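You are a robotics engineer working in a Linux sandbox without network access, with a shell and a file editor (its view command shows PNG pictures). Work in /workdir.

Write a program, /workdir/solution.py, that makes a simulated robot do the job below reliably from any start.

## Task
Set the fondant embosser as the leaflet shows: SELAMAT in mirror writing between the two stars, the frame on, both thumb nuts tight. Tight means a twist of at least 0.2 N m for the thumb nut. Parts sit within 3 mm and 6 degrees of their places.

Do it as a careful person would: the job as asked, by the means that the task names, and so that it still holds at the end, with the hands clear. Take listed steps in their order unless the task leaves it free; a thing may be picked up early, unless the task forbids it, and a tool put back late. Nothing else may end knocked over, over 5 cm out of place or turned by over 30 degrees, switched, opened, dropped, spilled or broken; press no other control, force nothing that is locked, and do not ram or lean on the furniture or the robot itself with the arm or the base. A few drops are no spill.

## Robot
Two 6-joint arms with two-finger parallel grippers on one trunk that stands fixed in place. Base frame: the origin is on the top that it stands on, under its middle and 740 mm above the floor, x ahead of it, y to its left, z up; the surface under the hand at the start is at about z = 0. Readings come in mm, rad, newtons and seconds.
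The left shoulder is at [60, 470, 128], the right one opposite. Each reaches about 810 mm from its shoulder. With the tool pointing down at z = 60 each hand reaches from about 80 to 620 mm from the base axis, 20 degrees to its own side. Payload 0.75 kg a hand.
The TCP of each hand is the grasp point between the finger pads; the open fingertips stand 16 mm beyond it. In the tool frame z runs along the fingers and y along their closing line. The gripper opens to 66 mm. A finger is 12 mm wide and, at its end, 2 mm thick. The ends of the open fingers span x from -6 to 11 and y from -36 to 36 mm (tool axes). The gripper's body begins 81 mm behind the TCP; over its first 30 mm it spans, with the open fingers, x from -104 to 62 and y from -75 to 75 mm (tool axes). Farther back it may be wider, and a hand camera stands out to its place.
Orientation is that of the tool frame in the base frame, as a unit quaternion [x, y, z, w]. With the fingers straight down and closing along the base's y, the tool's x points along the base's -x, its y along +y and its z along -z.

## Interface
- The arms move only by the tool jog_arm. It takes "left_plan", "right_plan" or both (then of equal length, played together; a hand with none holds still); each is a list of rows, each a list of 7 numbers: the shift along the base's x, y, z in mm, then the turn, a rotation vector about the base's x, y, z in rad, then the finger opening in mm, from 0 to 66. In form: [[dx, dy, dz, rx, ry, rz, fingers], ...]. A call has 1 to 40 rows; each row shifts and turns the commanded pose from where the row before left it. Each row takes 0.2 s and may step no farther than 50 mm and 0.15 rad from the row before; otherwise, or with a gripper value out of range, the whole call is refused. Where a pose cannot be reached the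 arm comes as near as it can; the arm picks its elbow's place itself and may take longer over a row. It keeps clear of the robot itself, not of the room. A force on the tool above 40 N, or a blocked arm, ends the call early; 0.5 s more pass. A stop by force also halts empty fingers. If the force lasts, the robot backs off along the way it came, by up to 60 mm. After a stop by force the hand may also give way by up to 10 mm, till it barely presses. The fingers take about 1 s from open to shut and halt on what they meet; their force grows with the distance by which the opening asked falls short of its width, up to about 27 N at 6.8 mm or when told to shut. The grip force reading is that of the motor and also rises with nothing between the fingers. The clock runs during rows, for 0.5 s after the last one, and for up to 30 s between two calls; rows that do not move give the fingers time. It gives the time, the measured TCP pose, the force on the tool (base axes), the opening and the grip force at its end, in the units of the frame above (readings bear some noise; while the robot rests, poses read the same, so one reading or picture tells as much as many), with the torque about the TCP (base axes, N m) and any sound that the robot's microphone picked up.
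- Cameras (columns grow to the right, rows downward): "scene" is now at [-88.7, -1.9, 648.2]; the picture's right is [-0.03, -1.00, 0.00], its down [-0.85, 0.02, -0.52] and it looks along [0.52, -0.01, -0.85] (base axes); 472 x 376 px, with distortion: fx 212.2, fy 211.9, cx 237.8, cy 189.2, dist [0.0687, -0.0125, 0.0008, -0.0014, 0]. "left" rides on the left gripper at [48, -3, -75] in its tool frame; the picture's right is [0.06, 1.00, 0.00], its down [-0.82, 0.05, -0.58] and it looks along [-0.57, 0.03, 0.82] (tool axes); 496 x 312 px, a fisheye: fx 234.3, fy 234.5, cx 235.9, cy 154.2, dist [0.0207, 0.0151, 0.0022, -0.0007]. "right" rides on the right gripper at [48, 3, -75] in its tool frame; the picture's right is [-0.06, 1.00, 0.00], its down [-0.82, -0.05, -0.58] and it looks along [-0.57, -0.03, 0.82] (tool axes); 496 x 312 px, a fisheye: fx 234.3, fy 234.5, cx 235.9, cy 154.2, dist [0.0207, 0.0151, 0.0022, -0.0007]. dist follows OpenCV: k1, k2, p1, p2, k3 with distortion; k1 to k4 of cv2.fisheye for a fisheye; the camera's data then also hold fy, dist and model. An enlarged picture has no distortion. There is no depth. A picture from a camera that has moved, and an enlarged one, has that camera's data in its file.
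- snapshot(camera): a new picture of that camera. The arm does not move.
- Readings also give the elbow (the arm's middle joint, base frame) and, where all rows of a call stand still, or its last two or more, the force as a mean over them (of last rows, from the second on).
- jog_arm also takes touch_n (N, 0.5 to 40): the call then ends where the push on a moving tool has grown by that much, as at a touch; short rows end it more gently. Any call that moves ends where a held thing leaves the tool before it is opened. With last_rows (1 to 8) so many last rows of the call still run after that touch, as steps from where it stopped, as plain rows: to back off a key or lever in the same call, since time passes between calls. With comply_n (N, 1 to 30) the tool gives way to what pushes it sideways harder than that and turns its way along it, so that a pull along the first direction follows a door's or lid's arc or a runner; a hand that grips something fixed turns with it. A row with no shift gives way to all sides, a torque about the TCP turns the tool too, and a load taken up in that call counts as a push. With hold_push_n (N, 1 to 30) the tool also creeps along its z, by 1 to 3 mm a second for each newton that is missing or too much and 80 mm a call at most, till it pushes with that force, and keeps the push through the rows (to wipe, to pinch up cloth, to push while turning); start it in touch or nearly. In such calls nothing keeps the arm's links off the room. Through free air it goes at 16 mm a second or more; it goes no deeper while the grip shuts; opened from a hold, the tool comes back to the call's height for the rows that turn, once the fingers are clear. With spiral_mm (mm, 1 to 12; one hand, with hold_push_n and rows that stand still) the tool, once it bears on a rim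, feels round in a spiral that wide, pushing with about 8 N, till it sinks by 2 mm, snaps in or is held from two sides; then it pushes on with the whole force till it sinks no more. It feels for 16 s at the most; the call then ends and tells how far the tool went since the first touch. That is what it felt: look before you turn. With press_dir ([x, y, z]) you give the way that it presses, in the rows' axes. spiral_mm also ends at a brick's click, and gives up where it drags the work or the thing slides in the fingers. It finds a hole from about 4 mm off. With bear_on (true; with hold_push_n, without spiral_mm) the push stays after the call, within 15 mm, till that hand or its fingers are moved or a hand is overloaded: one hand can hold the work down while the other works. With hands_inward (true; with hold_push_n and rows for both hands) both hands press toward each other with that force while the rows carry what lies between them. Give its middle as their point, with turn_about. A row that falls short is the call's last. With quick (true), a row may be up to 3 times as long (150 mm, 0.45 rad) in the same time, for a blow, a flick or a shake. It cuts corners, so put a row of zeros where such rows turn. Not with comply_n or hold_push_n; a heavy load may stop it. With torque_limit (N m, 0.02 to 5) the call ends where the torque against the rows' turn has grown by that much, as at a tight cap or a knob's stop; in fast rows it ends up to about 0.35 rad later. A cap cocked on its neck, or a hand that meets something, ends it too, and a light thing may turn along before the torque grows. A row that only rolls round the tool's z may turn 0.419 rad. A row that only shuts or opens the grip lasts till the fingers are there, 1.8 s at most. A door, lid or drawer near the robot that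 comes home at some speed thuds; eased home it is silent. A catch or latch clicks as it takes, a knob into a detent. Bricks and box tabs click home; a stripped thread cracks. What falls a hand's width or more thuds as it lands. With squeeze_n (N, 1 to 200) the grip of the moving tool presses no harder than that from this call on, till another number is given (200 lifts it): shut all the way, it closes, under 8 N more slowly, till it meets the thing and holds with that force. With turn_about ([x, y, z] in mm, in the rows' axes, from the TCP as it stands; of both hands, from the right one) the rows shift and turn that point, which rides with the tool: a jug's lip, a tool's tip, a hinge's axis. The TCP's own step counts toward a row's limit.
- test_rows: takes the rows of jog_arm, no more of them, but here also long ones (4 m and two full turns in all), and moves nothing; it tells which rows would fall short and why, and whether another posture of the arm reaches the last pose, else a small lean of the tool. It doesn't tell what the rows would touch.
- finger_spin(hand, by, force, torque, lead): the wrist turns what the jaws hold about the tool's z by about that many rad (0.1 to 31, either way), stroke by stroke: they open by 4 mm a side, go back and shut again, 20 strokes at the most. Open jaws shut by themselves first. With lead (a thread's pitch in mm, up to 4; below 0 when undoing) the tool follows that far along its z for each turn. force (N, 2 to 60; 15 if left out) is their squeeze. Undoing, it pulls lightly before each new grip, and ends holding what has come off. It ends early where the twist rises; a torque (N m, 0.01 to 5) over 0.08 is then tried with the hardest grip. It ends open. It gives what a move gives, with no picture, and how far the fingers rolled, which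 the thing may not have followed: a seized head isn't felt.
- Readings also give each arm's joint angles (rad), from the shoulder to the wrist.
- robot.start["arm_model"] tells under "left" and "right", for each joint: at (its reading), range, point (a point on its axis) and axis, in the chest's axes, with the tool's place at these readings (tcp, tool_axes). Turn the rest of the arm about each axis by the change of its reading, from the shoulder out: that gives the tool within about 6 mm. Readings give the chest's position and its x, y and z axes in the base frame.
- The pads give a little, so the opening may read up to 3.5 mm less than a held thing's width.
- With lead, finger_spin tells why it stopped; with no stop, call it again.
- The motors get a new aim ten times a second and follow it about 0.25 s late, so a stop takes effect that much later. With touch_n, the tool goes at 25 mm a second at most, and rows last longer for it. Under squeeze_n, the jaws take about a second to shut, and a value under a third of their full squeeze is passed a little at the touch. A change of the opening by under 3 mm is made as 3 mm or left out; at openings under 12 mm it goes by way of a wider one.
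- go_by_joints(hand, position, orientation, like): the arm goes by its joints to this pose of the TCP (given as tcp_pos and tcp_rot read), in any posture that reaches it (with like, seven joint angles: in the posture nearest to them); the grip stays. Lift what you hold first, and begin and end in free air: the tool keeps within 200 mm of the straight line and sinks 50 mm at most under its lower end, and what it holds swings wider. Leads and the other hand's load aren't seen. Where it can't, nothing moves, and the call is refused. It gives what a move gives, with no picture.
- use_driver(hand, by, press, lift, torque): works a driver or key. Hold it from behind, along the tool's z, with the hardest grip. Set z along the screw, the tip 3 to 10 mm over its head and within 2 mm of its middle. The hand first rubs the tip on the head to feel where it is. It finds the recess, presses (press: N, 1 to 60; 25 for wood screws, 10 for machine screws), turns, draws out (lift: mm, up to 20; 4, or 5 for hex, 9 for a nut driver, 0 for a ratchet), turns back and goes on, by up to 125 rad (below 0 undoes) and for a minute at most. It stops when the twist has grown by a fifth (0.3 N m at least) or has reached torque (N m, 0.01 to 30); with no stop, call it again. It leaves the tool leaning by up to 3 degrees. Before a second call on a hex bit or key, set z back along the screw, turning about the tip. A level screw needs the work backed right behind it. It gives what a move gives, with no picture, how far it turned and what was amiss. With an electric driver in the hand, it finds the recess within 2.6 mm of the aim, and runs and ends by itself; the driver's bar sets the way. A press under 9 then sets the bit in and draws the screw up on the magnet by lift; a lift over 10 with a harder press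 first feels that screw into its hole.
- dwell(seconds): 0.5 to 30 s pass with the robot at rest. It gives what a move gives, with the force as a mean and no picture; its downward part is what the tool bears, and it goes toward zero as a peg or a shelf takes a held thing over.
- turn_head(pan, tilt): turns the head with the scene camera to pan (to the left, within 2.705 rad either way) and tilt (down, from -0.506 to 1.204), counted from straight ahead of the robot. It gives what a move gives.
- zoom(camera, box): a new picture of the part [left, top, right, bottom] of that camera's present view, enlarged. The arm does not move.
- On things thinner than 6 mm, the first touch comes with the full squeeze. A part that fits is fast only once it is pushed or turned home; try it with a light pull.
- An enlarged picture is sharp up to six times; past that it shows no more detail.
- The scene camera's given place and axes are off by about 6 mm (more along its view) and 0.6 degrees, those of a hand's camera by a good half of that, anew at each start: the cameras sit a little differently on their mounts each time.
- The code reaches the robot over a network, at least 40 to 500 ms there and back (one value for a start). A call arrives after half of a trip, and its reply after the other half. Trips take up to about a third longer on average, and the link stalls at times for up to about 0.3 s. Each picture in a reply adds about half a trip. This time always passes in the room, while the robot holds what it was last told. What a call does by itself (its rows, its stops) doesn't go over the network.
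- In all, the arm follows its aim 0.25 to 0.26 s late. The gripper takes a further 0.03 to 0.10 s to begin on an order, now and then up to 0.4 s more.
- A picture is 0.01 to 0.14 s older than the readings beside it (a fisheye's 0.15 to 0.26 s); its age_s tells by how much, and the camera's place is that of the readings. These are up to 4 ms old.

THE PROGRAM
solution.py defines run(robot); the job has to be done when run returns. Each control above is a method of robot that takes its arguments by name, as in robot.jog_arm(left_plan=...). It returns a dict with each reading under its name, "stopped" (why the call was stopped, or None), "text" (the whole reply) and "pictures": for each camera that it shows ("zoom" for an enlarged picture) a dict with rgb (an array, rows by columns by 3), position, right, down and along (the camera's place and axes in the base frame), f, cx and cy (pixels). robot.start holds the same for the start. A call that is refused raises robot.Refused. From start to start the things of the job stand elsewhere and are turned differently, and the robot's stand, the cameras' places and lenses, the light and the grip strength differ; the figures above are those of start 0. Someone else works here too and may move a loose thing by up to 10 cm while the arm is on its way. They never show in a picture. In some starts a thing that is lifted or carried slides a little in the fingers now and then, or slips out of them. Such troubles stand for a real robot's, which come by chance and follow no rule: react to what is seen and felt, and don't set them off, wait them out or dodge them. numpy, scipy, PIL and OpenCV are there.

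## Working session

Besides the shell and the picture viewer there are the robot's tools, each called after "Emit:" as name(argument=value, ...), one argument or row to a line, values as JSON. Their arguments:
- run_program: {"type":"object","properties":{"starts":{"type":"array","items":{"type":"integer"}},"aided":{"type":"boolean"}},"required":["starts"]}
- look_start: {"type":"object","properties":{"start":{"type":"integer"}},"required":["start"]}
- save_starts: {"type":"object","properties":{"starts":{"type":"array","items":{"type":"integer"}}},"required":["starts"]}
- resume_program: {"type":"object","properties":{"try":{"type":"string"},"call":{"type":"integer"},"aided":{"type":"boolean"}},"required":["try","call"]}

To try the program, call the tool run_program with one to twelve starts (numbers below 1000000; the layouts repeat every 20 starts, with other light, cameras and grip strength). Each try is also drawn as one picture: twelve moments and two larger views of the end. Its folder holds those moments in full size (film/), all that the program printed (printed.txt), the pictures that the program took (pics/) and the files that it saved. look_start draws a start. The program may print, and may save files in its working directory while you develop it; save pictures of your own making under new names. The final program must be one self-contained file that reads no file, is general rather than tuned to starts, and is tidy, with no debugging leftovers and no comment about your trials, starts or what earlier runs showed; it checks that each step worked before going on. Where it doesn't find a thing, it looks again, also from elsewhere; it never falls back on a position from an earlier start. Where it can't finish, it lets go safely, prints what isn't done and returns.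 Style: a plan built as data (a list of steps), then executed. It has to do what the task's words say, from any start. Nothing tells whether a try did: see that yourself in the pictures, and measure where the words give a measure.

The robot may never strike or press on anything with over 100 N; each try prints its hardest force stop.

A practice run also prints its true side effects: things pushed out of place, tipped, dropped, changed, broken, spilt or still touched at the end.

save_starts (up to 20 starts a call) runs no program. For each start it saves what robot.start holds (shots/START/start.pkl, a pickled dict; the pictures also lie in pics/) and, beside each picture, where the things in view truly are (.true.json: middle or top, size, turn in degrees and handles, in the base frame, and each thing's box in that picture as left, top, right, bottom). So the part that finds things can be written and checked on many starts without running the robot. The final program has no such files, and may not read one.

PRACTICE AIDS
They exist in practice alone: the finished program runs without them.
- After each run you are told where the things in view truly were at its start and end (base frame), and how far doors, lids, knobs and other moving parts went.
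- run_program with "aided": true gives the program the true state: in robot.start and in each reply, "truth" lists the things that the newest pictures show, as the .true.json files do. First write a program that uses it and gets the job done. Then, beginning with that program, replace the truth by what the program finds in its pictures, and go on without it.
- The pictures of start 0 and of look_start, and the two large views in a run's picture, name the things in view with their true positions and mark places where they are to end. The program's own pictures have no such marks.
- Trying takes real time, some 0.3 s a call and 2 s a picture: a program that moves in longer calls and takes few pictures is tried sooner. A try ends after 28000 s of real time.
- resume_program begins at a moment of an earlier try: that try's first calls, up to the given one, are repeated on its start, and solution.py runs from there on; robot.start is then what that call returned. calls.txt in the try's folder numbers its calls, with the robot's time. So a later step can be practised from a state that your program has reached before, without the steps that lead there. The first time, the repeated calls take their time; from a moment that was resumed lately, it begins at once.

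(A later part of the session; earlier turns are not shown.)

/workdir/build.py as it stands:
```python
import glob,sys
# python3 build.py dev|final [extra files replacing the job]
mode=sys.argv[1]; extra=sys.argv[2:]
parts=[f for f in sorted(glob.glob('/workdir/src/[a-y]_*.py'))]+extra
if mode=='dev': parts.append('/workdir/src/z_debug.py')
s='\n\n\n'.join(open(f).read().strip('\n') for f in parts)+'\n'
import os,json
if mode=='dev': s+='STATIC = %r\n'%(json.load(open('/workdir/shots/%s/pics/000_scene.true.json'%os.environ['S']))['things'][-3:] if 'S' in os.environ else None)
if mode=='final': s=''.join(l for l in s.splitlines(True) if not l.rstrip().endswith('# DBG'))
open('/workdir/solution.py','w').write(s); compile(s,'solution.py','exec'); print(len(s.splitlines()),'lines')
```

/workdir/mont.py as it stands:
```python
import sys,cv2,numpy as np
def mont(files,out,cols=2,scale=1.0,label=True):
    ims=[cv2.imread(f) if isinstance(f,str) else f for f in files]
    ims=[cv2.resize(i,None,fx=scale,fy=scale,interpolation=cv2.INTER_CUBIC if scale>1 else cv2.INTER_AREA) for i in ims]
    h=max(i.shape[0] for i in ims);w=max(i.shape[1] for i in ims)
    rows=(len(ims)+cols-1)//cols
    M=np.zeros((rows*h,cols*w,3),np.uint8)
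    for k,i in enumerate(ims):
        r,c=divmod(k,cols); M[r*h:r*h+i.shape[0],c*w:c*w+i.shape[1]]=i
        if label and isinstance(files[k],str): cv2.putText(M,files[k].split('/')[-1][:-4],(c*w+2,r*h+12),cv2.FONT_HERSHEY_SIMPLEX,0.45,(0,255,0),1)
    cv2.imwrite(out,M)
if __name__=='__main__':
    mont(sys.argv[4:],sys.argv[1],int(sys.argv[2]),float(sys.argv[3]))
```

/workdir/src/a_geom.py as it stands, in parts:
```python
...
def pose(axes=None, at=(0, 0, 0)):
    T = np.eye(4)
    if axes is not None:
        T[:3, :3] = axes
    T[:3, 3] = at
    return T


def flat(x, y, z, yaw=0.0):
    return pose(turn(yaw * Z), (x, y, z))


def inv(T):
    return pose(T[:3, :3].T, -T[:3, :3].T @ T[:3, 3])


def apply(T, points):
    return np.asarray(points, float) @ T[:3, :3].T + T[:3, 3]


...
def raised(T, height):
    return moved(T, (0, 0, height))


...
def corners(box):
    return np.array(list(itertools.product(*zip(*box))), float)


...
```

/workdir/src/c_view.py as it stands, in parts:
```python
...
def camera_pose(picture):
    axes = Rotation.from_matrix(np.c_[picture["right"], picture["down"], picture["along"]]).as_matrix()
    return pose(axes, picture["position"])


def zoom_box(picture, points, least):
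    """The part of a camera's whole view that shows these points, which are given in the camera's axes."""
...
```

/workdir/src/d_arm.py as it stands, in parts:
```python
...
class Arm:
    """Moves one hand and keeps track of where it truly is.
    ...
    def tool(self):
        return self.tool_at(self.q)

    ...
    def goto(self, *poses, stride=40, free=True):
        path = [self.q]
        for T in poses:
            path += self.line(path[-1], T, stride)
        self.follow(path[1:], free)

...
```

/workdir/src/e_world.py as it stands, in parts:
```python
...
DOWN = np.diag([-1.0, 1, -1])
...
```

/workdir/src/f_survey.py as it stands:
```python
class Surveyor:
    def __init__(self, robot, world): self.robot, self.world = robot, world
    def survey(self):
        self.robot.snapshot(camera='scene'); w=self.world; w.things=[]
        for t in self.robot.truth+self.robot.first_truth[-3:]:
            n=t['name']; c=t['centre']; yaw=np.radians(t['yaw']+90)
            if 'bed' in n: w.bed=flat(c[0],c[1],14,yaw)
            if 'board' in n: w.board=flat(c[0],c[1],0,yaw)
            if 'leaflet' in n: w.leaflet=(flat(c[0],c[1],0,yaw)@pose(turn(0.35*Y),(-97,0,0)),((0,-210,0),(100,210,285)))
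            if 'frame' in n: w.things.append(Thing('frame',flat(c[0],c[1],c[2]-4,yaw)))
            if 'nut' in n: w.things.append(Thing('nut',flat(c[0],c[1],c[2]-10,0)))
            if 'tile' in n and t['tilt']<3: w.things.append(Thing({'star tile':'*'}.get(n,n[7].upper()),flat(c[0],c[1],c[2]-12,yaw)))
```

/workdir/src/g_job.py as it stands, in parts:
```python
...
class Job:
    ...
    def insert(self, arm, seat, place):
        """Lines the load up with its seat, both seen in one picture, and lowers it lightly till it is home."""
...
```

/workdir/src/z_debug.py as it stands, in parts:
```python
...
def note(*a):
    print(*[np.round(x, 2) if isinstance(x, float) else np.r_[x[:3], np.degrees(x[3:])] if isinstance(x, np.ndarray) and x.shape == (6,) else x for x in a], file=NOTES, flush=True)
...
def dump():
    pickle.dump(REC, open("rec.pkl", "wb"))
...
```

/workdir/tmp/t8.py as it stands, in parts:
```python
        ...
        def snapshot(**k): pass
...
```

View /workdir/tmp/a.png

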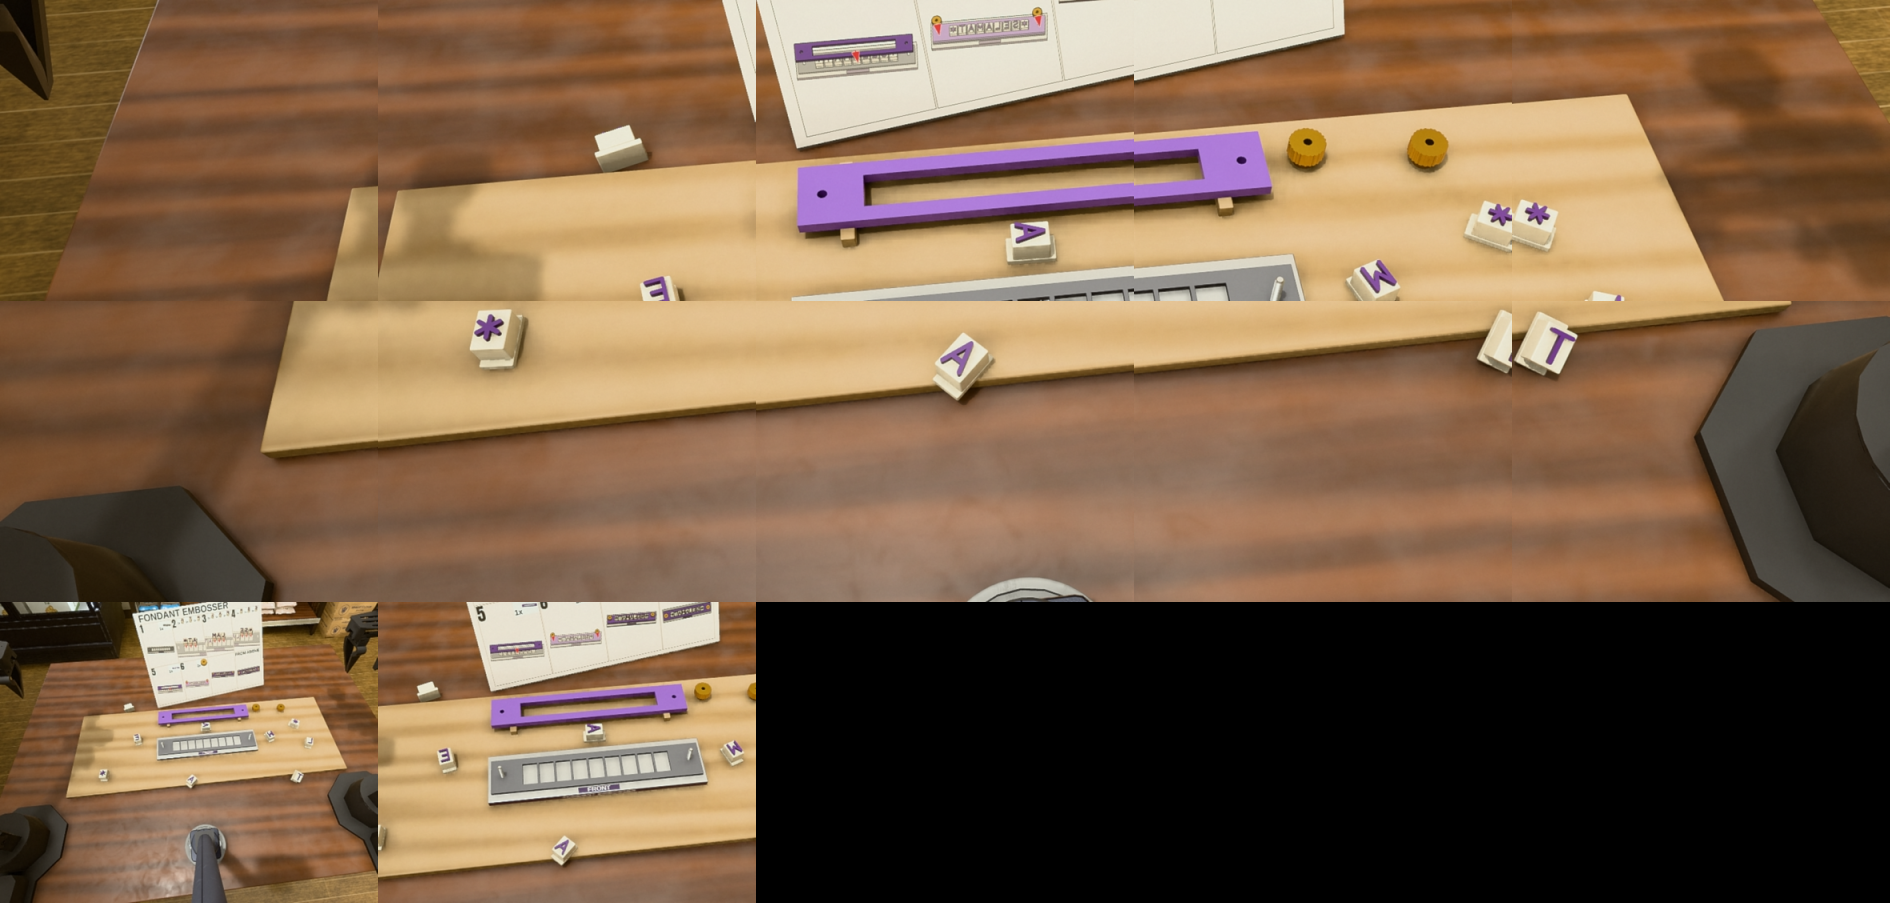

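```bash
cd /workdir; cat > tmp/s1.py <<'E'
import sys; sys.path.insert(0,'/workdir')
from dev import *
ims=[]
for s in (25,26,27,28,30,34,37):
    d=pickle.load(open(f'runs/027_start{s}/grid.pkl','rb')); ims.append(d['wide']['rgb'][60:260,40:440,::-1])
for s in (0,1,2,4,9,11,12,13,15,16,18,19,3):
    d=pickle.load(open(f'shots/{s}/start.pkl','rb')); ims.append(d['pictures']['scene']['rgb'][60:260,36:436,::-1])
mont(ims,'tmp/a.png',4,1.0)
E
python3 tmp/s1.py
```

```text
(no output)
```

View /workdir/tmp/a.png

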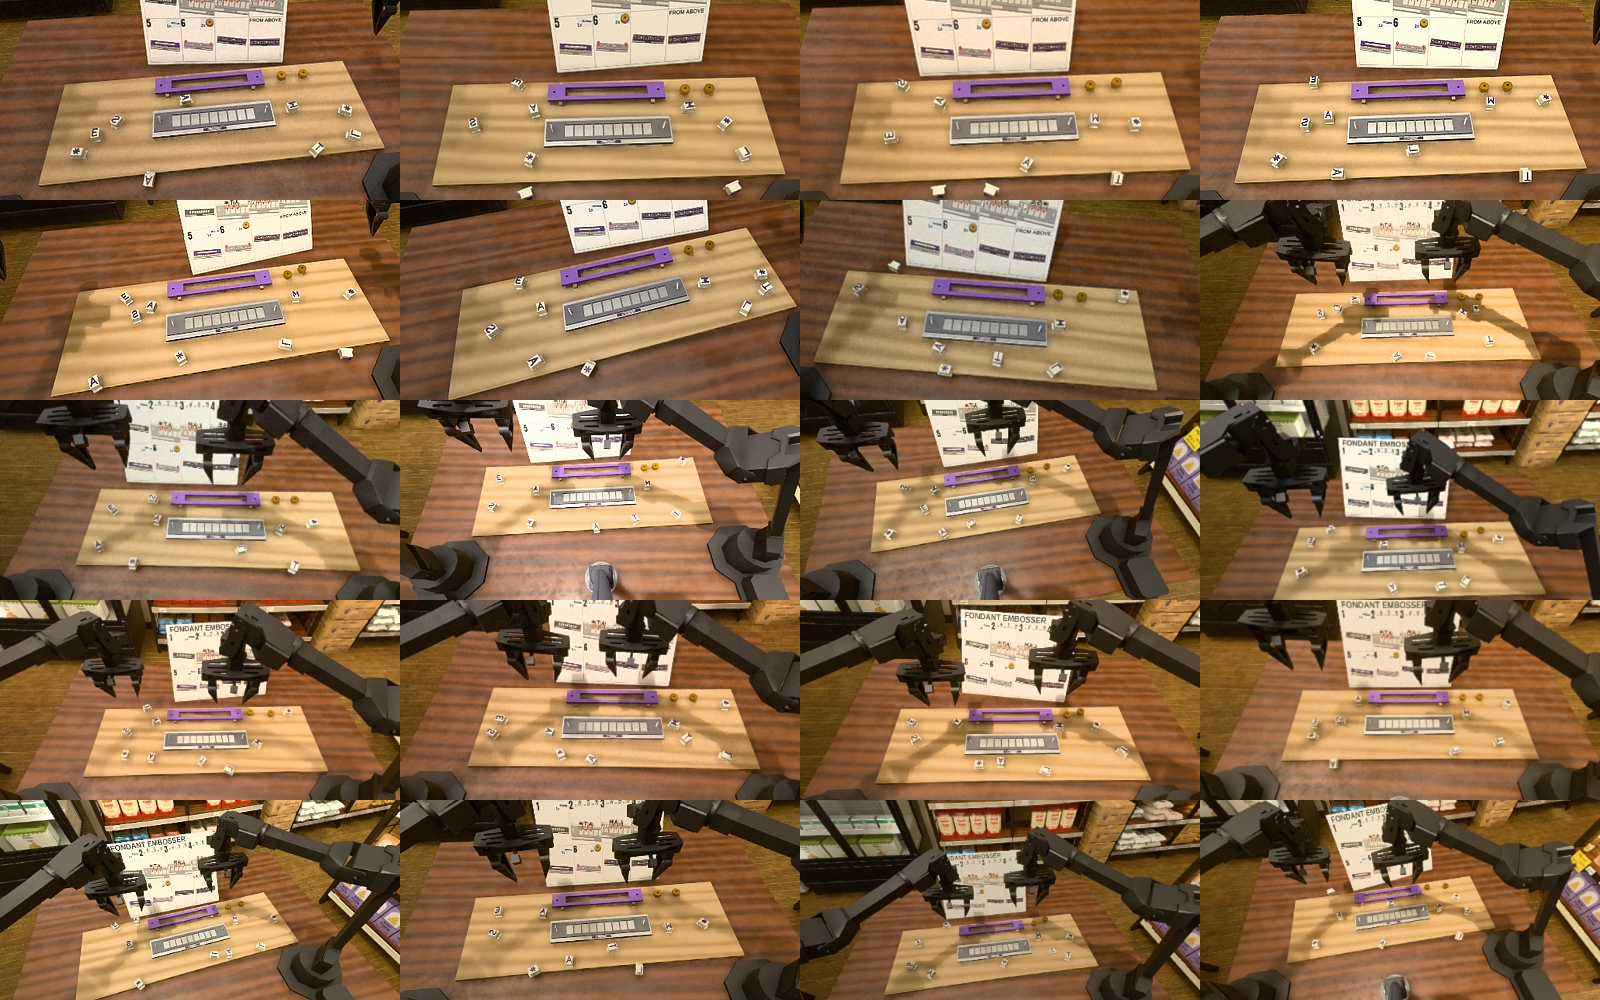

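```bash
cd /workdir; cp src/f_survey.py tmp/f_stub.py; cat > tmp/x3.py <<'E'
FIELD = ((80, -600, 0), (600, 600, 40))
def panorama(robot):
    lens = robot.turn_head(pan=0.0, tilt=1.0)["pictures"]["scene"]
    points = apply(inv(camera_pose(lens)), corners(FIELD))
    left, top, right, bottom = zoom_box(lens, points, 0)
    f = 6 * lens["f"]
    outline = f * points[:, :2] / points[:, 2:]
    origin, size = outline.min(0), np.ptp(outline, axis=0).astype(int)
    rgb = np.zeros((size[1], size[0], 3), np.uint8)
    n=0
    for y in np.linspace(top, bottom - 63, 1 + int(np.ceil((bottom - top - 63) / 58))).astype(int).tolist():
        for x in np.linspace(left, right - 79, 1 + int(np.ceil((right - left - 79) / 74))).astype(int).tolist():
            part = robot.zoom(camera="scene", box=[x, y, x + 79, y + 63])["pictures"]["zoom"]; n+=1
            k = f / part["f"]
            shift = -k * np.array([part["cx"], part["cy"]]) - origin
            cv2.warpAffine(part["rgb"], np.c_[k * np.eye(2), shift], size.tolist(), rgb, cv2.INTER_LINEAR, cv2.BORDER_TRANSPARENT)
    note(left,top,right,bottom,n,size,camera_pose(lens),camera_pose(part))
    return {**part, "rgb": rgb, "f": f, "cx": -origin[0], "cy": -origin[1]}
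def run(robot):
    import pickle
    arms=[Arm(robot,s) for s in ('left','right')]
    for a in arms:
        if a.tool[2,3]<100: a.goto(raised(a.tool,60))
        a.goto(flat(300, np.sign(a.pivots[0][1]) * 390, 300) @ pose(DOWN))
    p=panorama(robot); robot.snapshot(camera='scene')
    pickle.dump({'pano':p,'truth':robot.truth,'first':robot.first_truth},open('pano.pkl','wb'))
E
S=2 python3 build.py dev tmp/x3.py
```

```text
1389 lines
```

Emit:
resume_program(
  try="015_start2",
  call=251,
  aided=true,
)

```text
start 2: the program crashed; ended at 525 s after 5 calls; force stops 0; side effects: none; picture: runs/028_start2/film.png
truly, at the start (base frame, mm): star tile middle [207.0, 235.0, 26.0], turned -110.0 degrees; letter t tile middle [203.0, -130.0, 26.0], turned -67.0 degrees; letter a tile middle [345.0, 225.0, 26.0], turned -87.0 degrees; letter m tile middle [345.0, -195.0, 26.0], turned -93.0 degrees; letter a tile middle [177.0, 8.0, 26.0], turned -79.0 degrees; letter l tile middle [213.0, -279.0, 26.0], turned 128.0 degrees; letter e tile middle [401.0, 367.0, 26.0], turned 108.0 degrees; letter s tile middle [281.0, 374.0, 26.0], turned -116.0 degrees; star tile middle [449.0, -349.0, 26.0], turned 142.0 degrees; clamp frame middle [425.0, 15.0, 28.0], turned -90.0 degrees; thumb nut middle [425.0, -195.0, 24.0], turned 180.0 degrees; thumb nut middle [428.0, -240.0, 24.0], turned 3.0 degrees; embosser bed middle [305.0, 15.0, 34.0], turned -90.0 degrees; embosser work board middle [325.0, 15.0, 12.0], turned -90.0 degrees; fondant embosser leaflet middle [605.0, 60.0, 133.0], turned -87.0 degrees
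truly, at the end (base frame, mm): star tile middle [305.0, 113.0, 38.0], turned -90.0 degrees; letter t tile middle [306.0, 88.0, 38.0], turned -90.0 degrees; letter a tile middle [305.0, 14.0, 38.0], turned -91.0 degrees; letter m tile middle [305.0, 39.0, 38.0], turned -90.0 degrees; letter a tile middle [306.0, 63.0, 38.0], turned -90.0 degrees; letter l tile middle [305.0, -10.0, 38.0], turned -89.0 degrees; letter e tile middle [305.0, -34.0, 38.0], turned -90.0 degrees; letter s tile middle [305.0, -59.0, 38.0], turned -90.0 degrees; star tile middle [304.0, -84.0, 38.0], turned -90.0 degrees; clamp frame middle [425.0, 15.0, 28.0], turned -90.0 degrees; thumb nut middle [425.0, -195.0, 24.0], turned 180.0 degrees; thumb nut middle [428.0, -240.0, 24.0], turned 3.0 degrees
calls 5 pictures 2 cpu 0
Traceback (most recent call last):
  File "solution.py", line 1386, in run
    _run(SPY[0])
    ~~~~^^^^^^^^
  File "solution.py", line 1343, in run
    p=panorama(robot); robot.snapshot(camera='scene')
  File "solution.py", line 1321, in panorama
    lens = robot.turn_head(pan=0.0, tilt=1.0)["pictures"]["scene"]
           ~~~~~~~~~~~~~~~~~~~~~~~~~~~~~~~~~~~~~~~~~~~~~~^^^^^^^^^
KeyError: 'scene'
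```

```bash
cd /workdir; cat runs/028_start2/notes.txt | cut -c1-200; python3 -c "
import pickle,cv2
d=pickle.load(open('runs/028_start2/pano.pkl','rb')); cv2.imwrite('tmp/a.png',cv2.resize(d['pano']['rgb'][...,::-1],None,fx=0.7,fy=0.7,interpolation=cv2.INTER_AREA))"
```

```text
CALL 1 snapshot {'camera': 'left'} taken
CALL 2 snapshot {'camera': 'right'} taken
CALL 5 turn_head {'pan': 0.0, 'tilt': 1.0} Traceback (most recent call last):
  File "<string>", line 3, in <module>
    d=pickle.load(open('runs/028_start2/pano.pkl','rb')); cv2.imwrite('tmp/a.png',cv2.resize(d['pano']['rgb'][...,::-1],None,fx=0.7,fy=0.7,interpolation=cv2.INTER_AREA))
                  ~~~~^^^^^^^^^^^^^^^^^^^^^^^^^^^^^^^^^
FileNotFoundError: [Errno 2] No such file or directory: 'runs/028_start2/pano.pkl'
```

View /workdir/tmp/a.png

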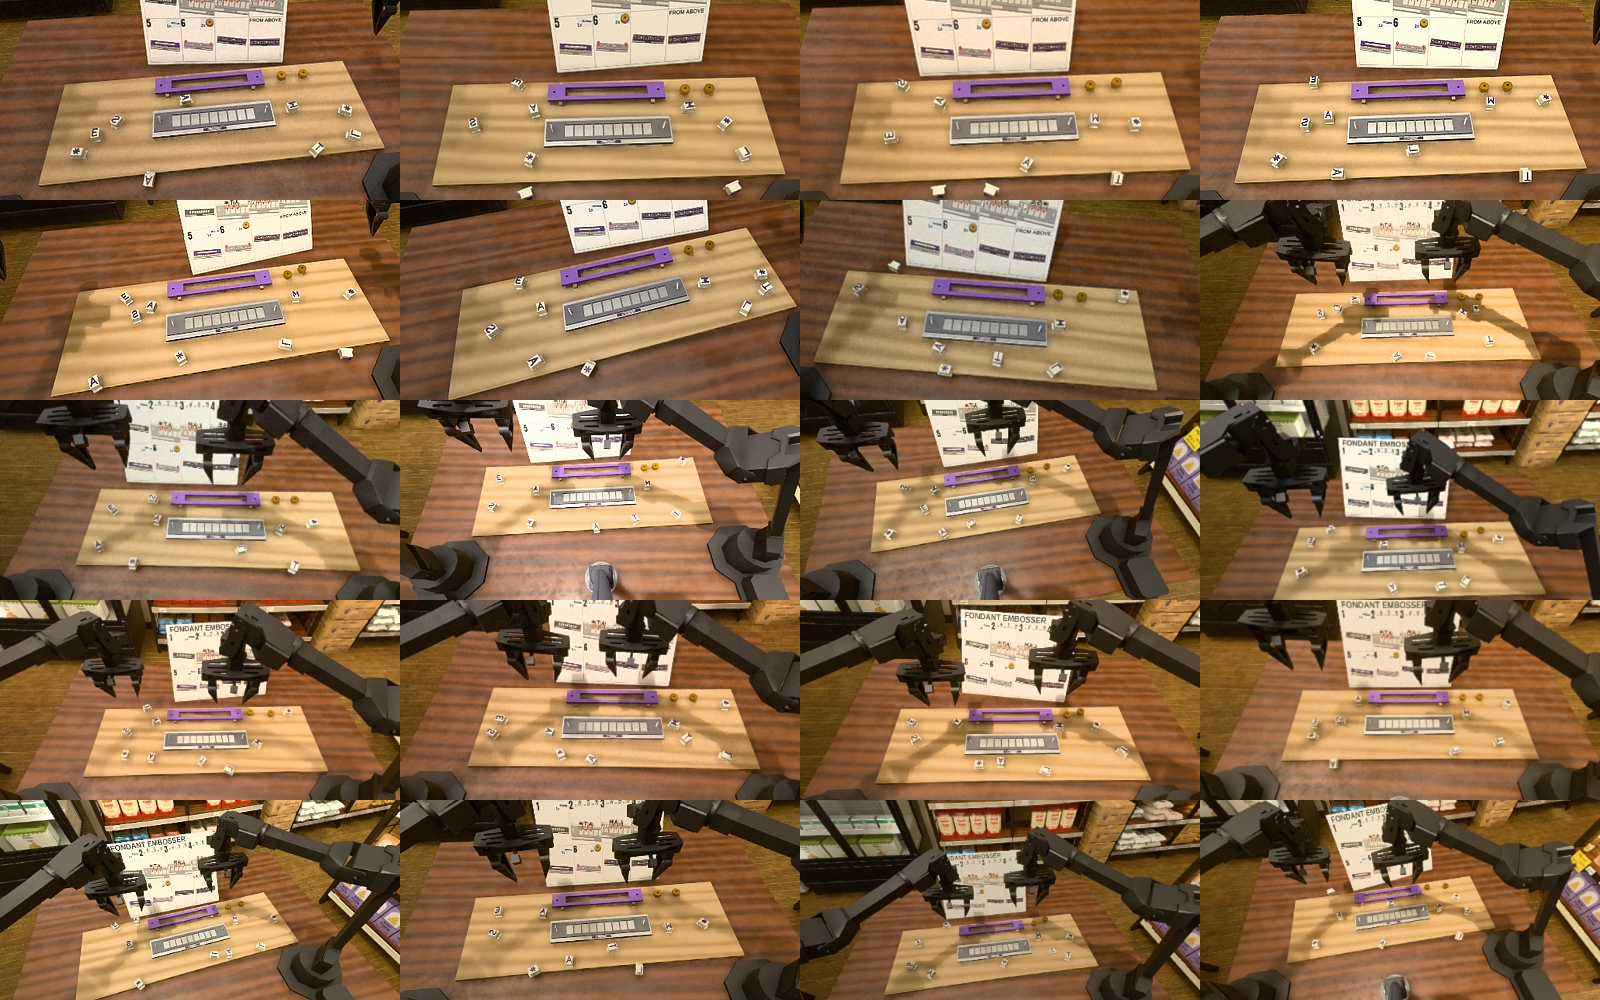

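```bash
cd /workdir; sed -i 's/    lens = robot.turn_head(pan=0.0, tilt=1.0)\["pictures"\]\["scene"\]/    robot.turn_head(pan=0.0, tilt=1.0); lens = robot.snapshot(camera="scene")["pictures"]["scene"]/' tmp/x3.py; S=2 python3 build.py dev tmp/x3.py
```

```text
1389 lines
```

Emit:
resume_program(
  try="015_start2",
  call=251,
  aided=true,
)

```text
start 2: the program ran to its end; ended at 531 s after 25 calls; force stops 0; side effects: none; picture: runs/029_start2/film.png
truly, at the start (base frame, mm): star tile middle [207.0, 235.0, 26.0], turned -110.0 degrees; letter t tile middle [203.0, -130.0, 26.0], turned -67.0 degrees; letter a tile middle [345.0, 225.0, 26.0], turned -87.0 degrees; letter m tile middle [345.0, -195.0, 26.0], turned -93.0 degrees; letter a tile middle [177.0, 8.0, 26.0], turned -79.0 degrees; letter l tile middle [213.0, -279.0, 26.0], turned 128.0 degrees; letter e tile middle [401.0, 367.0, 26.0], turned 108.0 degrees; letter s tile middle [281.0, 374.0, 26.0], turned -116.0 degrees; star tile middle [449.0, -349.0, 26.0], turned 142.0 degrees; clamp frame middle [425.0, 15.0, 28.0], turned -90.0 degrees; thumb nut middle [425.0, -195.0, 24.0], turned 180.0 degrees; thumb nut middle [428.0, -240.0, 24.0], turned 3.0 degrees; embosser bed middle [305.0, 15.0, 34.0], turned -90.0 degrees; embosser work board middle [325.0, 15.0, 12.0], turned -90.0 degrees; fondant embosser leaflet middle [605.0, 60.0, 133.0], turned -87.0 degrees
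truly, at the end (base frame, mm): star tile middle [305.0, 113.0, 38.0], turned -90.0 degrees; letter t tile middle [306.0, 88.0, 38.0], turned -90.0 degrees; letter a tile middle [305.0, 14.0, 38.0], turned -91.0 degrees; letter m tile middle [305.0, 39.0, 38.0], turned -90.0 degrees; letter a tile middle [306.0, 63.0, 38.0], turned -90.0 degrees; letter l tile middle [305.0, -10.0, 38.0], turned -89.0 degrees; letter e tile middle [305.0, -34.0, 38.0], turned -90.0 degrees; letter s tile middle [305.0, -59.0, 38.0], turned -90.0 degrees; star tile middle [304.0, -84.0, 38.0], turned -90.0 degrees; clamp frame middle [425.0, 15.0, 28.0], turned -90.0 degrees; thumb nut middle [425.0, -195.0, 24.0], turned 180.0 degrees; thumb nut middle [428.0, -240.0, 24.0], turned 3.0 degrees
calls 25 pictures 22 cpu 0
```

```bash
cd /workdir; tail -9 runs/029_start2/notes.txt | cut -c1-200; python3 -c "
import pickle,cv2
d=pickle.load(open('runs/029_start2/pano.pkl','rb')); cv2.imwrite('tmp/b.png',cv2.resize(d['pano']['rgb'][...,::-1],None,fx=0.6,fy=0.6,interpolation=cv2.INTER_AREA))"
```

```text
CALL 6 snapshot {'camera': 'scene'} taken
32 132 442 257 18 [2321  715] [[ -0.    -0.84   0.54 -87.2 ]
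 [ -1.     0.    -0.    -0.  ]
 [  0.    -0.54  -0.84 649.9 ]
 [  0.     0.     0.     1.  ]] [[ -0.    -0.84   0.54 -87.2 ]
 [ -1.     0.    -0.    -0.  ]
 [  0.    -0.54  -0.84 649.9 ]
 [  0.     0.     0.     1.  ]]
CALL 25 snapshot {'camera': 'scene'} taken
```

View /workdir/tmp/b.png

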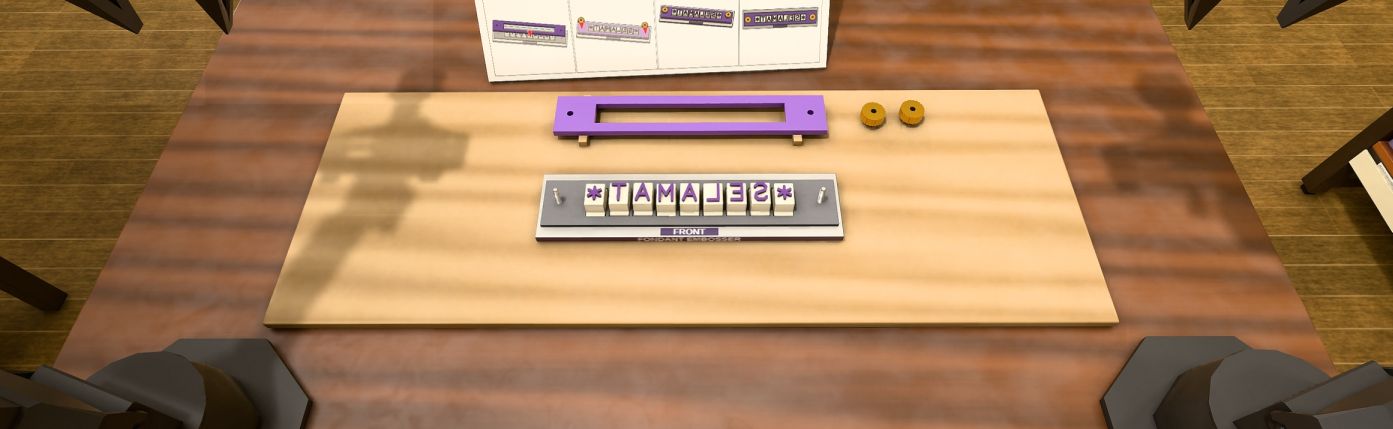

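```bash
cd /workdir; tail -1 runs/018_start2/calls.txt; tail -1 runs/026_start2/calls.txt; ls runs | tail -3
```

```text
301 643.2 s snapshot
634 1302.0 s snapshot
027_start37
028_start2
029_start2
```

Emit:
resume_program(
  try="018_start2",
  call=293,
  aided=true,
)

```text
start 2: the program ran to its end; ended at 642 s after 25 calls; force stops 0; side effects: none; picture: runs/030_start2/film.png
truly, at the start (base frame, mm): star tile middle [207.0, 235.0, 26.0], turned -110.0 degrees; letter t tile middle [203.0, -130.0, 26.0], turned -67.0 degrees; letter a tile middle [345.0, 225.0, 26.0], turned -87.0 degrees; letter m tile middle [345.0, -195.0, 26.0], turned -93.0 degrees; letter a tile middle [177.0, 8.0, 26.0], turned -79.0 degrees; letter l tile middle [213.0, -279.0, 26.0], turned 128.0 degrees; letter e tile middle [401.0, 367.0, 26.0], turned 108.0 degrees; letter s tile middle [281.0, 374.0, 26.0], turned -116.0 degrees; star tile middle [449.0, -349.0, 26.0], turned 142.0 degrees; clamp frame middle [425.0, 15.0, 28.0], turned -90.0 degrees; thumb nut middle [425.0, -195.0, 24.0], turned 180.0 degrees; thumb nut middle [428.0, -240.0, 24.0], turned 3.0 degrees; embosser bed middle [305.0, 15.0, 34.0], turned -90.0 degrees; embosser work board middle [325.0, 15.0, 12.0], turned -90.0 degrees; fondant embosser leaflet middle [605.0, 60.0, 133.0], turned -87.0 degrees
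truly, at the end (base frame, mm): star tile middle [305.0, 113.0, 38.0], turned -90.0 degrees; letter t tile middle [306.0, 88.0, 38.0], turned -90.0 degrees; letter a tile middle [305.0, 14.0, 38.0], turned -91.0 degrees; letter m tile middle [305.0, 39.0, 38.0], turned -90.0 degrees; letter a tile middle [306.0, 63.0, 38.0], turned -90.0 degrees; letter l tile middle [305.0, -10.0, 38.0], turned -89.0 degrees; letter e tile middle [305.0, -34.0, 38.0], turned -90.0 degrees; letter s tile middle [305.0, -59.0, 38.0], turned -90.0 degrees; star tile middle [304.0, -84.0, 38.0], turned -90.0 degrees; clamp frame middle [306.0, 12.0, 59.0], turned 90.0 degrees; thumb nut middle [425.0, -195.0, 24.0], turned 180.0 degrees; thumb nut middle [428.0, -240.0, 24.0], turned 3.0 degrees
calls 25 pictures 22 cpu 0
```

```bash
cd /workdir; python3 build.py dev tmp/x3.py
```

```text
1389 lines
```

Emit:
run_program(
  starts=[23,25,26,27,30,37],
  aided=true,
)

```text
start 23: the program ran to its end; ended at 17 s after 26 calls; force stops 0; side effects: none; picture: runs/031_start23/film.png
truly, at the start (base frame, mm): star tile middle [230.0, 279.0, 26.0], turned -94.0 degrees; letter t tile middle [162.0, -291.0, 20.0], turned -117.0 degrees; letter a tile middle [372.0, -38.0, 26.0], turned 179.0 degrees; letter m tile middle [312.0, -243.0, 26.0], turned 110.0 degrees; letter a tile middle [182.0, 22.0, 26.0], turned -135.0 degrees; letter l tile middle [273.0, -362.0, 26.0], turned -111.0 degrees; letter e tile middle [347.0, 187.0, 26.0], turned -77.0 degrees; letter s tile middle [501.0, 231.0, 10.0], turned -5.0 degrees; star tile middle [353.0, -339.0, 26.0], turned -31.0 degrees; clamp frame middle [425.0, -35.0, 28.0], turned -90.0 degrees; thumb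 nut middle [435.0, -223.0, 24.0], turned -10.0 degrees; thumb nut middle [425.0, -310.0, 24.0], turned 180.0 degrees; embosser bed middle [305.0, -35.0, 34.0], turned -90.0 degrees; embosser work board middle [325.0, -35.0, 12.0], turned -90.0 degrees; fondant embosser leaflet middle [626.0, -64.0, 133.0], turned -80.0 degrees
truly, at the end (base frame, mm): star tile middle [230.0, 279.0, 26.0], turned -94.0 degrees; letter t tile middle [162.0, -291.0, 20.0], turned -117.0 degrees; letter a tile middle [372.0, -38.0, 26.0], turned 179.0 degrees; letter m tile middle [312.0, -243.0, 26.0], turned 110.0 degrees; letter a tile middle [182.0, 22.0, 26.0], turned -135.0 degrees; letter l tile middle [273.0, -362.0, 26.0], turned -111.0 degrees; letter e tile middle [347.0, 187.0, 26.0], turned -77.0 degrees; letter s tile middle [501.0, 231.0, 10.0], turned -5.0 degrees; star tile middle [353.0, -339.0, 26.0], turned -31.0 degrees; clamp frame middle [425.0, -35.0, 28.0], turned -90.0 degrees; thumb nut middle [435.0, -223.0, 24.0], turned -10.0 degrees; thumb nut middle [425.0, -310.0, 24.0], turned 180.0 degrees
calls 26 pictures 23 cpu 0

start 25: the program ran to its end; ended at 9 s after 17 calls; force stops 0; side effects: none; picture: runs/031_start25/film.png
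truly, at the start (base frame, mm): star tile middle [242.0, 301.0, 26.0], turned 173.0 degrees; letter t tile middle [186.0, -279.0, 26.0], turned -146.0 degrees; letter a tile middle [371.0, 36.0, 26.0], turned -173.0 degrees; letter m tile middle [315.0, -249.0, 26.0], turned 8.0 degrees; letter a tile middle [158.0, 130.0, 19.0], turned 77.0 degrees; letter l tile middle [212.0, -383.0, 26.0], turned 150.0 degrees; letter e tile middle [289.0, 265.0, 26.0], turned 93.0 degrees; letter s tile middle [322.0, 217.0, 26.0], turned 56.0 degrees; star tile middle [288.0, -390.0, 26.0], turned -28.0 degrees; clamp frame middle [425.0, -35.0, 28.0], turned -90.0 degrees; thumb nut middle [425.0, -245.0, 24.0], turned 180.0 degrees; thumb nut middle [425.0, -310.0, 24.0], turned 180.0 degrees; embosser bed middle [305.0, -35.0, 34.0], turned -90.0 degrees; embosser work board middle [325.0, -35.0, 12.0], turned -90.0 degrees; fondant embosser leaflet middle [612.0, -69.0, 133.0], turned -95.0 degrees
truly, at the end (base frame, mm): star tile middle [242.0, 301.0, 26.0], turned 173.0 degrees; letter t tile middle [186.0, -279.0, 26.0], turned -146.0 degrees; letter a tile middle [371.0, 36.0, 26.0], turned -173.0 degrees; letter m tile middle [315.0, -249.0, 26.0], turned 8.0 degrees; letter a tile middle [158.0, 130.0, 19.0], turned 77.0 degrees; letter l tile middle [212.0, -383.0, 26.0], turned 150.0 degrees; letter e tile middle [289.0, 265.0, 26.0], turned 93.0 degrees; letter s tile middle [322.0, 217.0, 26.0], turned 56.0 degrees; star tile middle [288.0, -390.0, 26.0], turned -28.0 degrees; clamp frame middle [425.0, -35.0, 28.0], turned -90.0 degrees; thumb nut middle [425.0, -245.0, 24.0], turned 180.0 degrees; thumb nut middle [425.0, -310.0, 24.0], turned 180.0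 degrees
calls 17 pictures 14 cpu 0

start 26: the program ran to its end; ended at 12 s after 23 calls; force stops 0; side effects: none; picture: runs/031_start26/film.png
truly, at the start (base frame, mm): star tile middle [230.0, 154.0, 26.0], turned 67.0 degrees; letter t tile middle [143.0, -322.0, 10.0], turned -145.0 degrees; letter a tile middle [372.0, 154.0, 26.0], turned 105.0 degrees; letter m tile middle [368.0, -247.0, 26.0], turned -173.0 degrees; letter a tile middle [145.0, 161.0, 10.0], turned 52.0 degrees; letter l tile middle [228.0, -359.0, 26.0], turned -70.0 degrees; letter e tile middle [460.0, 203.0, 26.0], turned -29.0 degrees; letter s tile middle [333.0, 302.0, 26.0], turned -75.0 degrees; star tile middle [316.0, -333.0, 26.0], turned -138.0 degrees; clamp frame middle [425.0, -35.0, 28.0], turned -90.0 degrees; thumb nut middle [425.0, -245.0, 24.0], turned 180.0 degrees; thumb nut middle [425.0, -310.0, 24.0], turned 180.0 degrees; embosser bed middle [305.0, -35.0, 34.0], turned -90.0 degrees; embosser work board middle [325.0, -35.0, 12.0], turned -90.0 degrees; fondant embosser leaflet middle [628.0, -102.0, 133.0], turned -86.0 degrees
truly, at the end (base frame, mm): star tile middle [230.0, 154.0, 26.0], turned 67.0 degrees; letter t tile middle [143.0, -322.0, 10.0], turned -145.0 degrees; letter a tile middle [372.0, 154.0, 26.0], turned 105.0 degrees; letter m tile middle [368.0, -247.0, 26.0], turned -173.0 degrees; letter a tile middle [145.0, 161.0, 10.0], turned 52.0 degrees; letter l tile middle [228.0, -359.0, 26.0], turned -70.0 degrees; letter e tile middle [460.0, 203.0, 26.0], turned -29.0 degrees; letter s tile middle [333.0, 302.0, 26.0], turned -75.0 degrees; star tile middle [316.0, -333.0, 26.0], turned -138.0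 degrees; clamp frame middle [425.0, -35.0, 28.0], turned -90.0 degrees; thumb nut middle [425.0, -245.0, 24.0], turned 180.0 degrees; thumb nut middle [425.0, -310.0, 24.0], turned 180.0 degrees
calls 23 pictures 20 cpu 0

start 27: the program ran to its end; ended at 15 s after 23 calls; force stops 0; side effects: none; picture: runs/031_start27/film.png
truly, at the start (base frame, mm): star tile middle [145.0, 148.0, 10.0], turned 156.0 degrees; letter t tile middle [157.0, -271.0, 19.0], turned 81.0 degrees; letter a tile middle [388.0, 153.0, 26.0], turned -28.0 degrees; letter m tile middle [316.0, -240.0, 26.0], turned 81.0 degrees; letter a tile middle [201.0, -61.0, 26.0], turned -125.0 degrees; letter l tile middle [141.0, 28.0, 10.0], turned -39.0 degrees; letter e tile middle [289.0, 271.0, 26.0], turned -170.0 degrees; letter s tile middle [451.0, 257.0, 26.0], turned 154.0 degrees; star tile middle [301.0, -340.0, 26.0], turned 90.0 degrees; clamp frame middle [425.0, -35.0, 28.0], turned -90.0 degrees; thumb nut middle [425.0, -245.0, 24.0], turned 180.0 degrees; thumb nut middle [431.0, -317.0, 24.0], turned 104.0 degrees; embosser bed middle [305.0, -35.0, 34.0], turned -90.0 degrees; embosser work board middle [325.0, -35.0, 12.0], turned -90.0 degrees; fondant embosser leaflet middle [596.0, 8.0, 133.0], turned -90.0 degrees
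truly, at the end (base frame, mm): star tile middle [145.0, 148.0, 10.0], turned 156.0 degrees; letter t tile middle [157.0, -271.0, 19.0], turned 81.0 degrees; letter a tile middle [388.0, 153.0, 26.0], turned -28.0 degrees; letter m tile middle [316.0, -240.0, 26.0], turned 81.0 degrees; letter a tile middle [201.0, -61.0, 26.0], turned -125.0 degrees; letter l tile middle [141.0, 28.0, 10.0], turned -39.0 degrees; letter e tile middle [289.0, 271.0, 26.0], turned -170.0 degrees; letter s tile middle [451.0, 257.0, 26.0], turned 154.0 degrees; star tile middle [301.0, -340.0, 26.0], turned 90.0 degrees; clamp frame middle [425.0, -35.0, 28.0], turned -90.0 degrees; thumb nut middle [425.0, -245.0, 24.0], turned 180.0 degrees; thumb nut middle [431.0, -317.0, 24.0], turned 104.0 degrees
calls 23 pictures 20 cpu 0

start 30: the program ran to its end; ended at 14 s after 23 calls; force stops 0; side effects: none; picture: runs/031_start30/film.png
truly, at the start (base frame, mm): star tile middle [214.0, 88.0, 26.0], turned 114.0 degrees; letter t tile middle [159.0, -325.0, 10.0], turned 17.0 degrees; letter a tile middle [376.0, 164.0, 26.0], turned -109.0 degrees; letter m tile middle [345.0, -245.0, 26.0], turned -93.0 degrees; letter a tile middle [185.0, 284.0, 26.0], turned -68.0 degrees; letter l tile middle [205.0, -177.0, 26.0], turned 158.0 degrees; letter e tile middle [416.0, 238.0, 26.0], turned 131.0 degrees; letter s tile middle [352.0, 205.0, 26.0], turned 104.0 degrees; star tile middle [327.0, -407.0, 26.0], turned -157.0 degrees; clamp frame middle [425.0, -35.0, 28.0], turned -90.0 degrees; thumb nut middle [425.0, -245.0, 24.0], turned 180.0 degrees; thumb nut middle [440.0, -296.0, 24.0], turned 134.0 degrees; embosser bed middle [305.0, -35.0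, 34.0], turned -90.0 degrees; embosser work board middle [325.0, -35.0, 12.0], turned -90.0 degrees; fondant embosser leaflet middle [613.0, -152.0, 133.0], turned -83.0 degrees
truly, at the end (base frame, mm): star tile middle [214.0, 88.0, 26.0], turned 114.0 degrees; letter t tile middle [159.0, -325.0, 10.0], turned 17.0 degrees; letter a tile middle [376.0, 164.0, 26.0], turned -109.0 degrees; letter m tile middle [345.0, -245.0, 26.0], turned -93.0 degrees; letter a tile middle [185.0, 284.0, 26.0], turned -68.0 degrees; letter l tile middle [205.0, -177.0, 26.0], turned 158.0 degrees; letter e tile middle [416.0, 238.0, 26.0], turned 131.0 degrees; letter s tile middle [352.0, 205.0, 26.0], turned 104.0 degrees; star tile middle [327.0, -407.0, 26.0], turned -157.0 degrees; clamp frame middle [425.0, -35.0, 28.0], turned -90.0 degrees; thumb nut middle [425.0, -245.0, 24.0], turned 180.0 degrees; thumb nut middle [440.0, -296.0, 24.0], turned 134.0 degrees; fondant embosser leaflet middle [613.0, -152.0, 133.0], turned -83.0 degrees
calls 23 pictures 20 cpu 0

start 37: the program ran to its end; ended at 19 s after 26 calls; force stops 0; side effects: none; picture: runs/031_start37/film.png
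truly, at the start (base frame, mm): star tile middle [177.0, 102.0, 26.0], turned 175.0 degrees; letter t tile middle [219.0, -22.0, 26.0], turned 82.0 degrees; letter a tile middle [301.0, 231.0, 26.0], turned 94.0 degrees; letter m tile middle [330.0, -176.0, 26.0], turned 179.0 degrees; letter a tile middle [234.0, 126.0, 26.0], turned -20.0 degrees; letter l tile middle [201.0, -161.0, 26.0], turned 38.0 degrees; letter e tile middle [506.0, 298.0, 10.0], turned 135.0 degrees; letter s tile middle [399.0, 374.0, 26.0], turned 55.0 degrees; star tile middle [442.0, -357.0, 26.0], turned 81.0 degrees; clamp frame middle [425.0, 15.0, 28.0], turned -90.0 degrees; thumb nut middle [429.0, -176.0, 24.0], turned -136.0 degrees; thumb nut middle [425.0, -241.0, 24.0], turned 60.0 degrees; embosser bed middle [305.0, 15.0, 34.0], turned -90.0 degrees; embosser work board middle [325.0, 15.0, 12.0], turned -90.0 degrees; fondant embosser leaflet middle [602.0, 54.0, 133.0], turned -94.0 degrees
truly, at the end (base frame, mm): star tile middle [177.0, 102.0, 26.0], turned 175.0 degrees; letter t tile middle [219.0, -22.0, 26.0], turned 82.0 degrees; letter a tile middle [301.0, 231.0, 26.0], turned 94.0 degrees; letter m tile middle [330.0, -176.0, 26.0], turned 179.0 degrees; letter a tile middle [234.0, 126.0, 26.0], turned -20.0 degrees; letter l tile middle [201.0, -161.0, 26.0], turned 38.0 degrees; letter e tile middle [506.0, 298.0, 10.0], turned 135.0 degrees; letter s tile middle [399.0, 374.0, 26.0], turned 55.0 degrees; star tile middle [442.0, -357.0, 26.0], turned 81.0 degrees; clamp frame middle [425.0, 15.0, 28.0], turned -90.0 degrees; thumb nut middle [429.0, -176.0, 24.0], turned -136.0 degrees; thumb nut middle [425.0, -241.0, 24.0], turned 60.0 degrees
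calls 26 pictures 23 cpu 0
```

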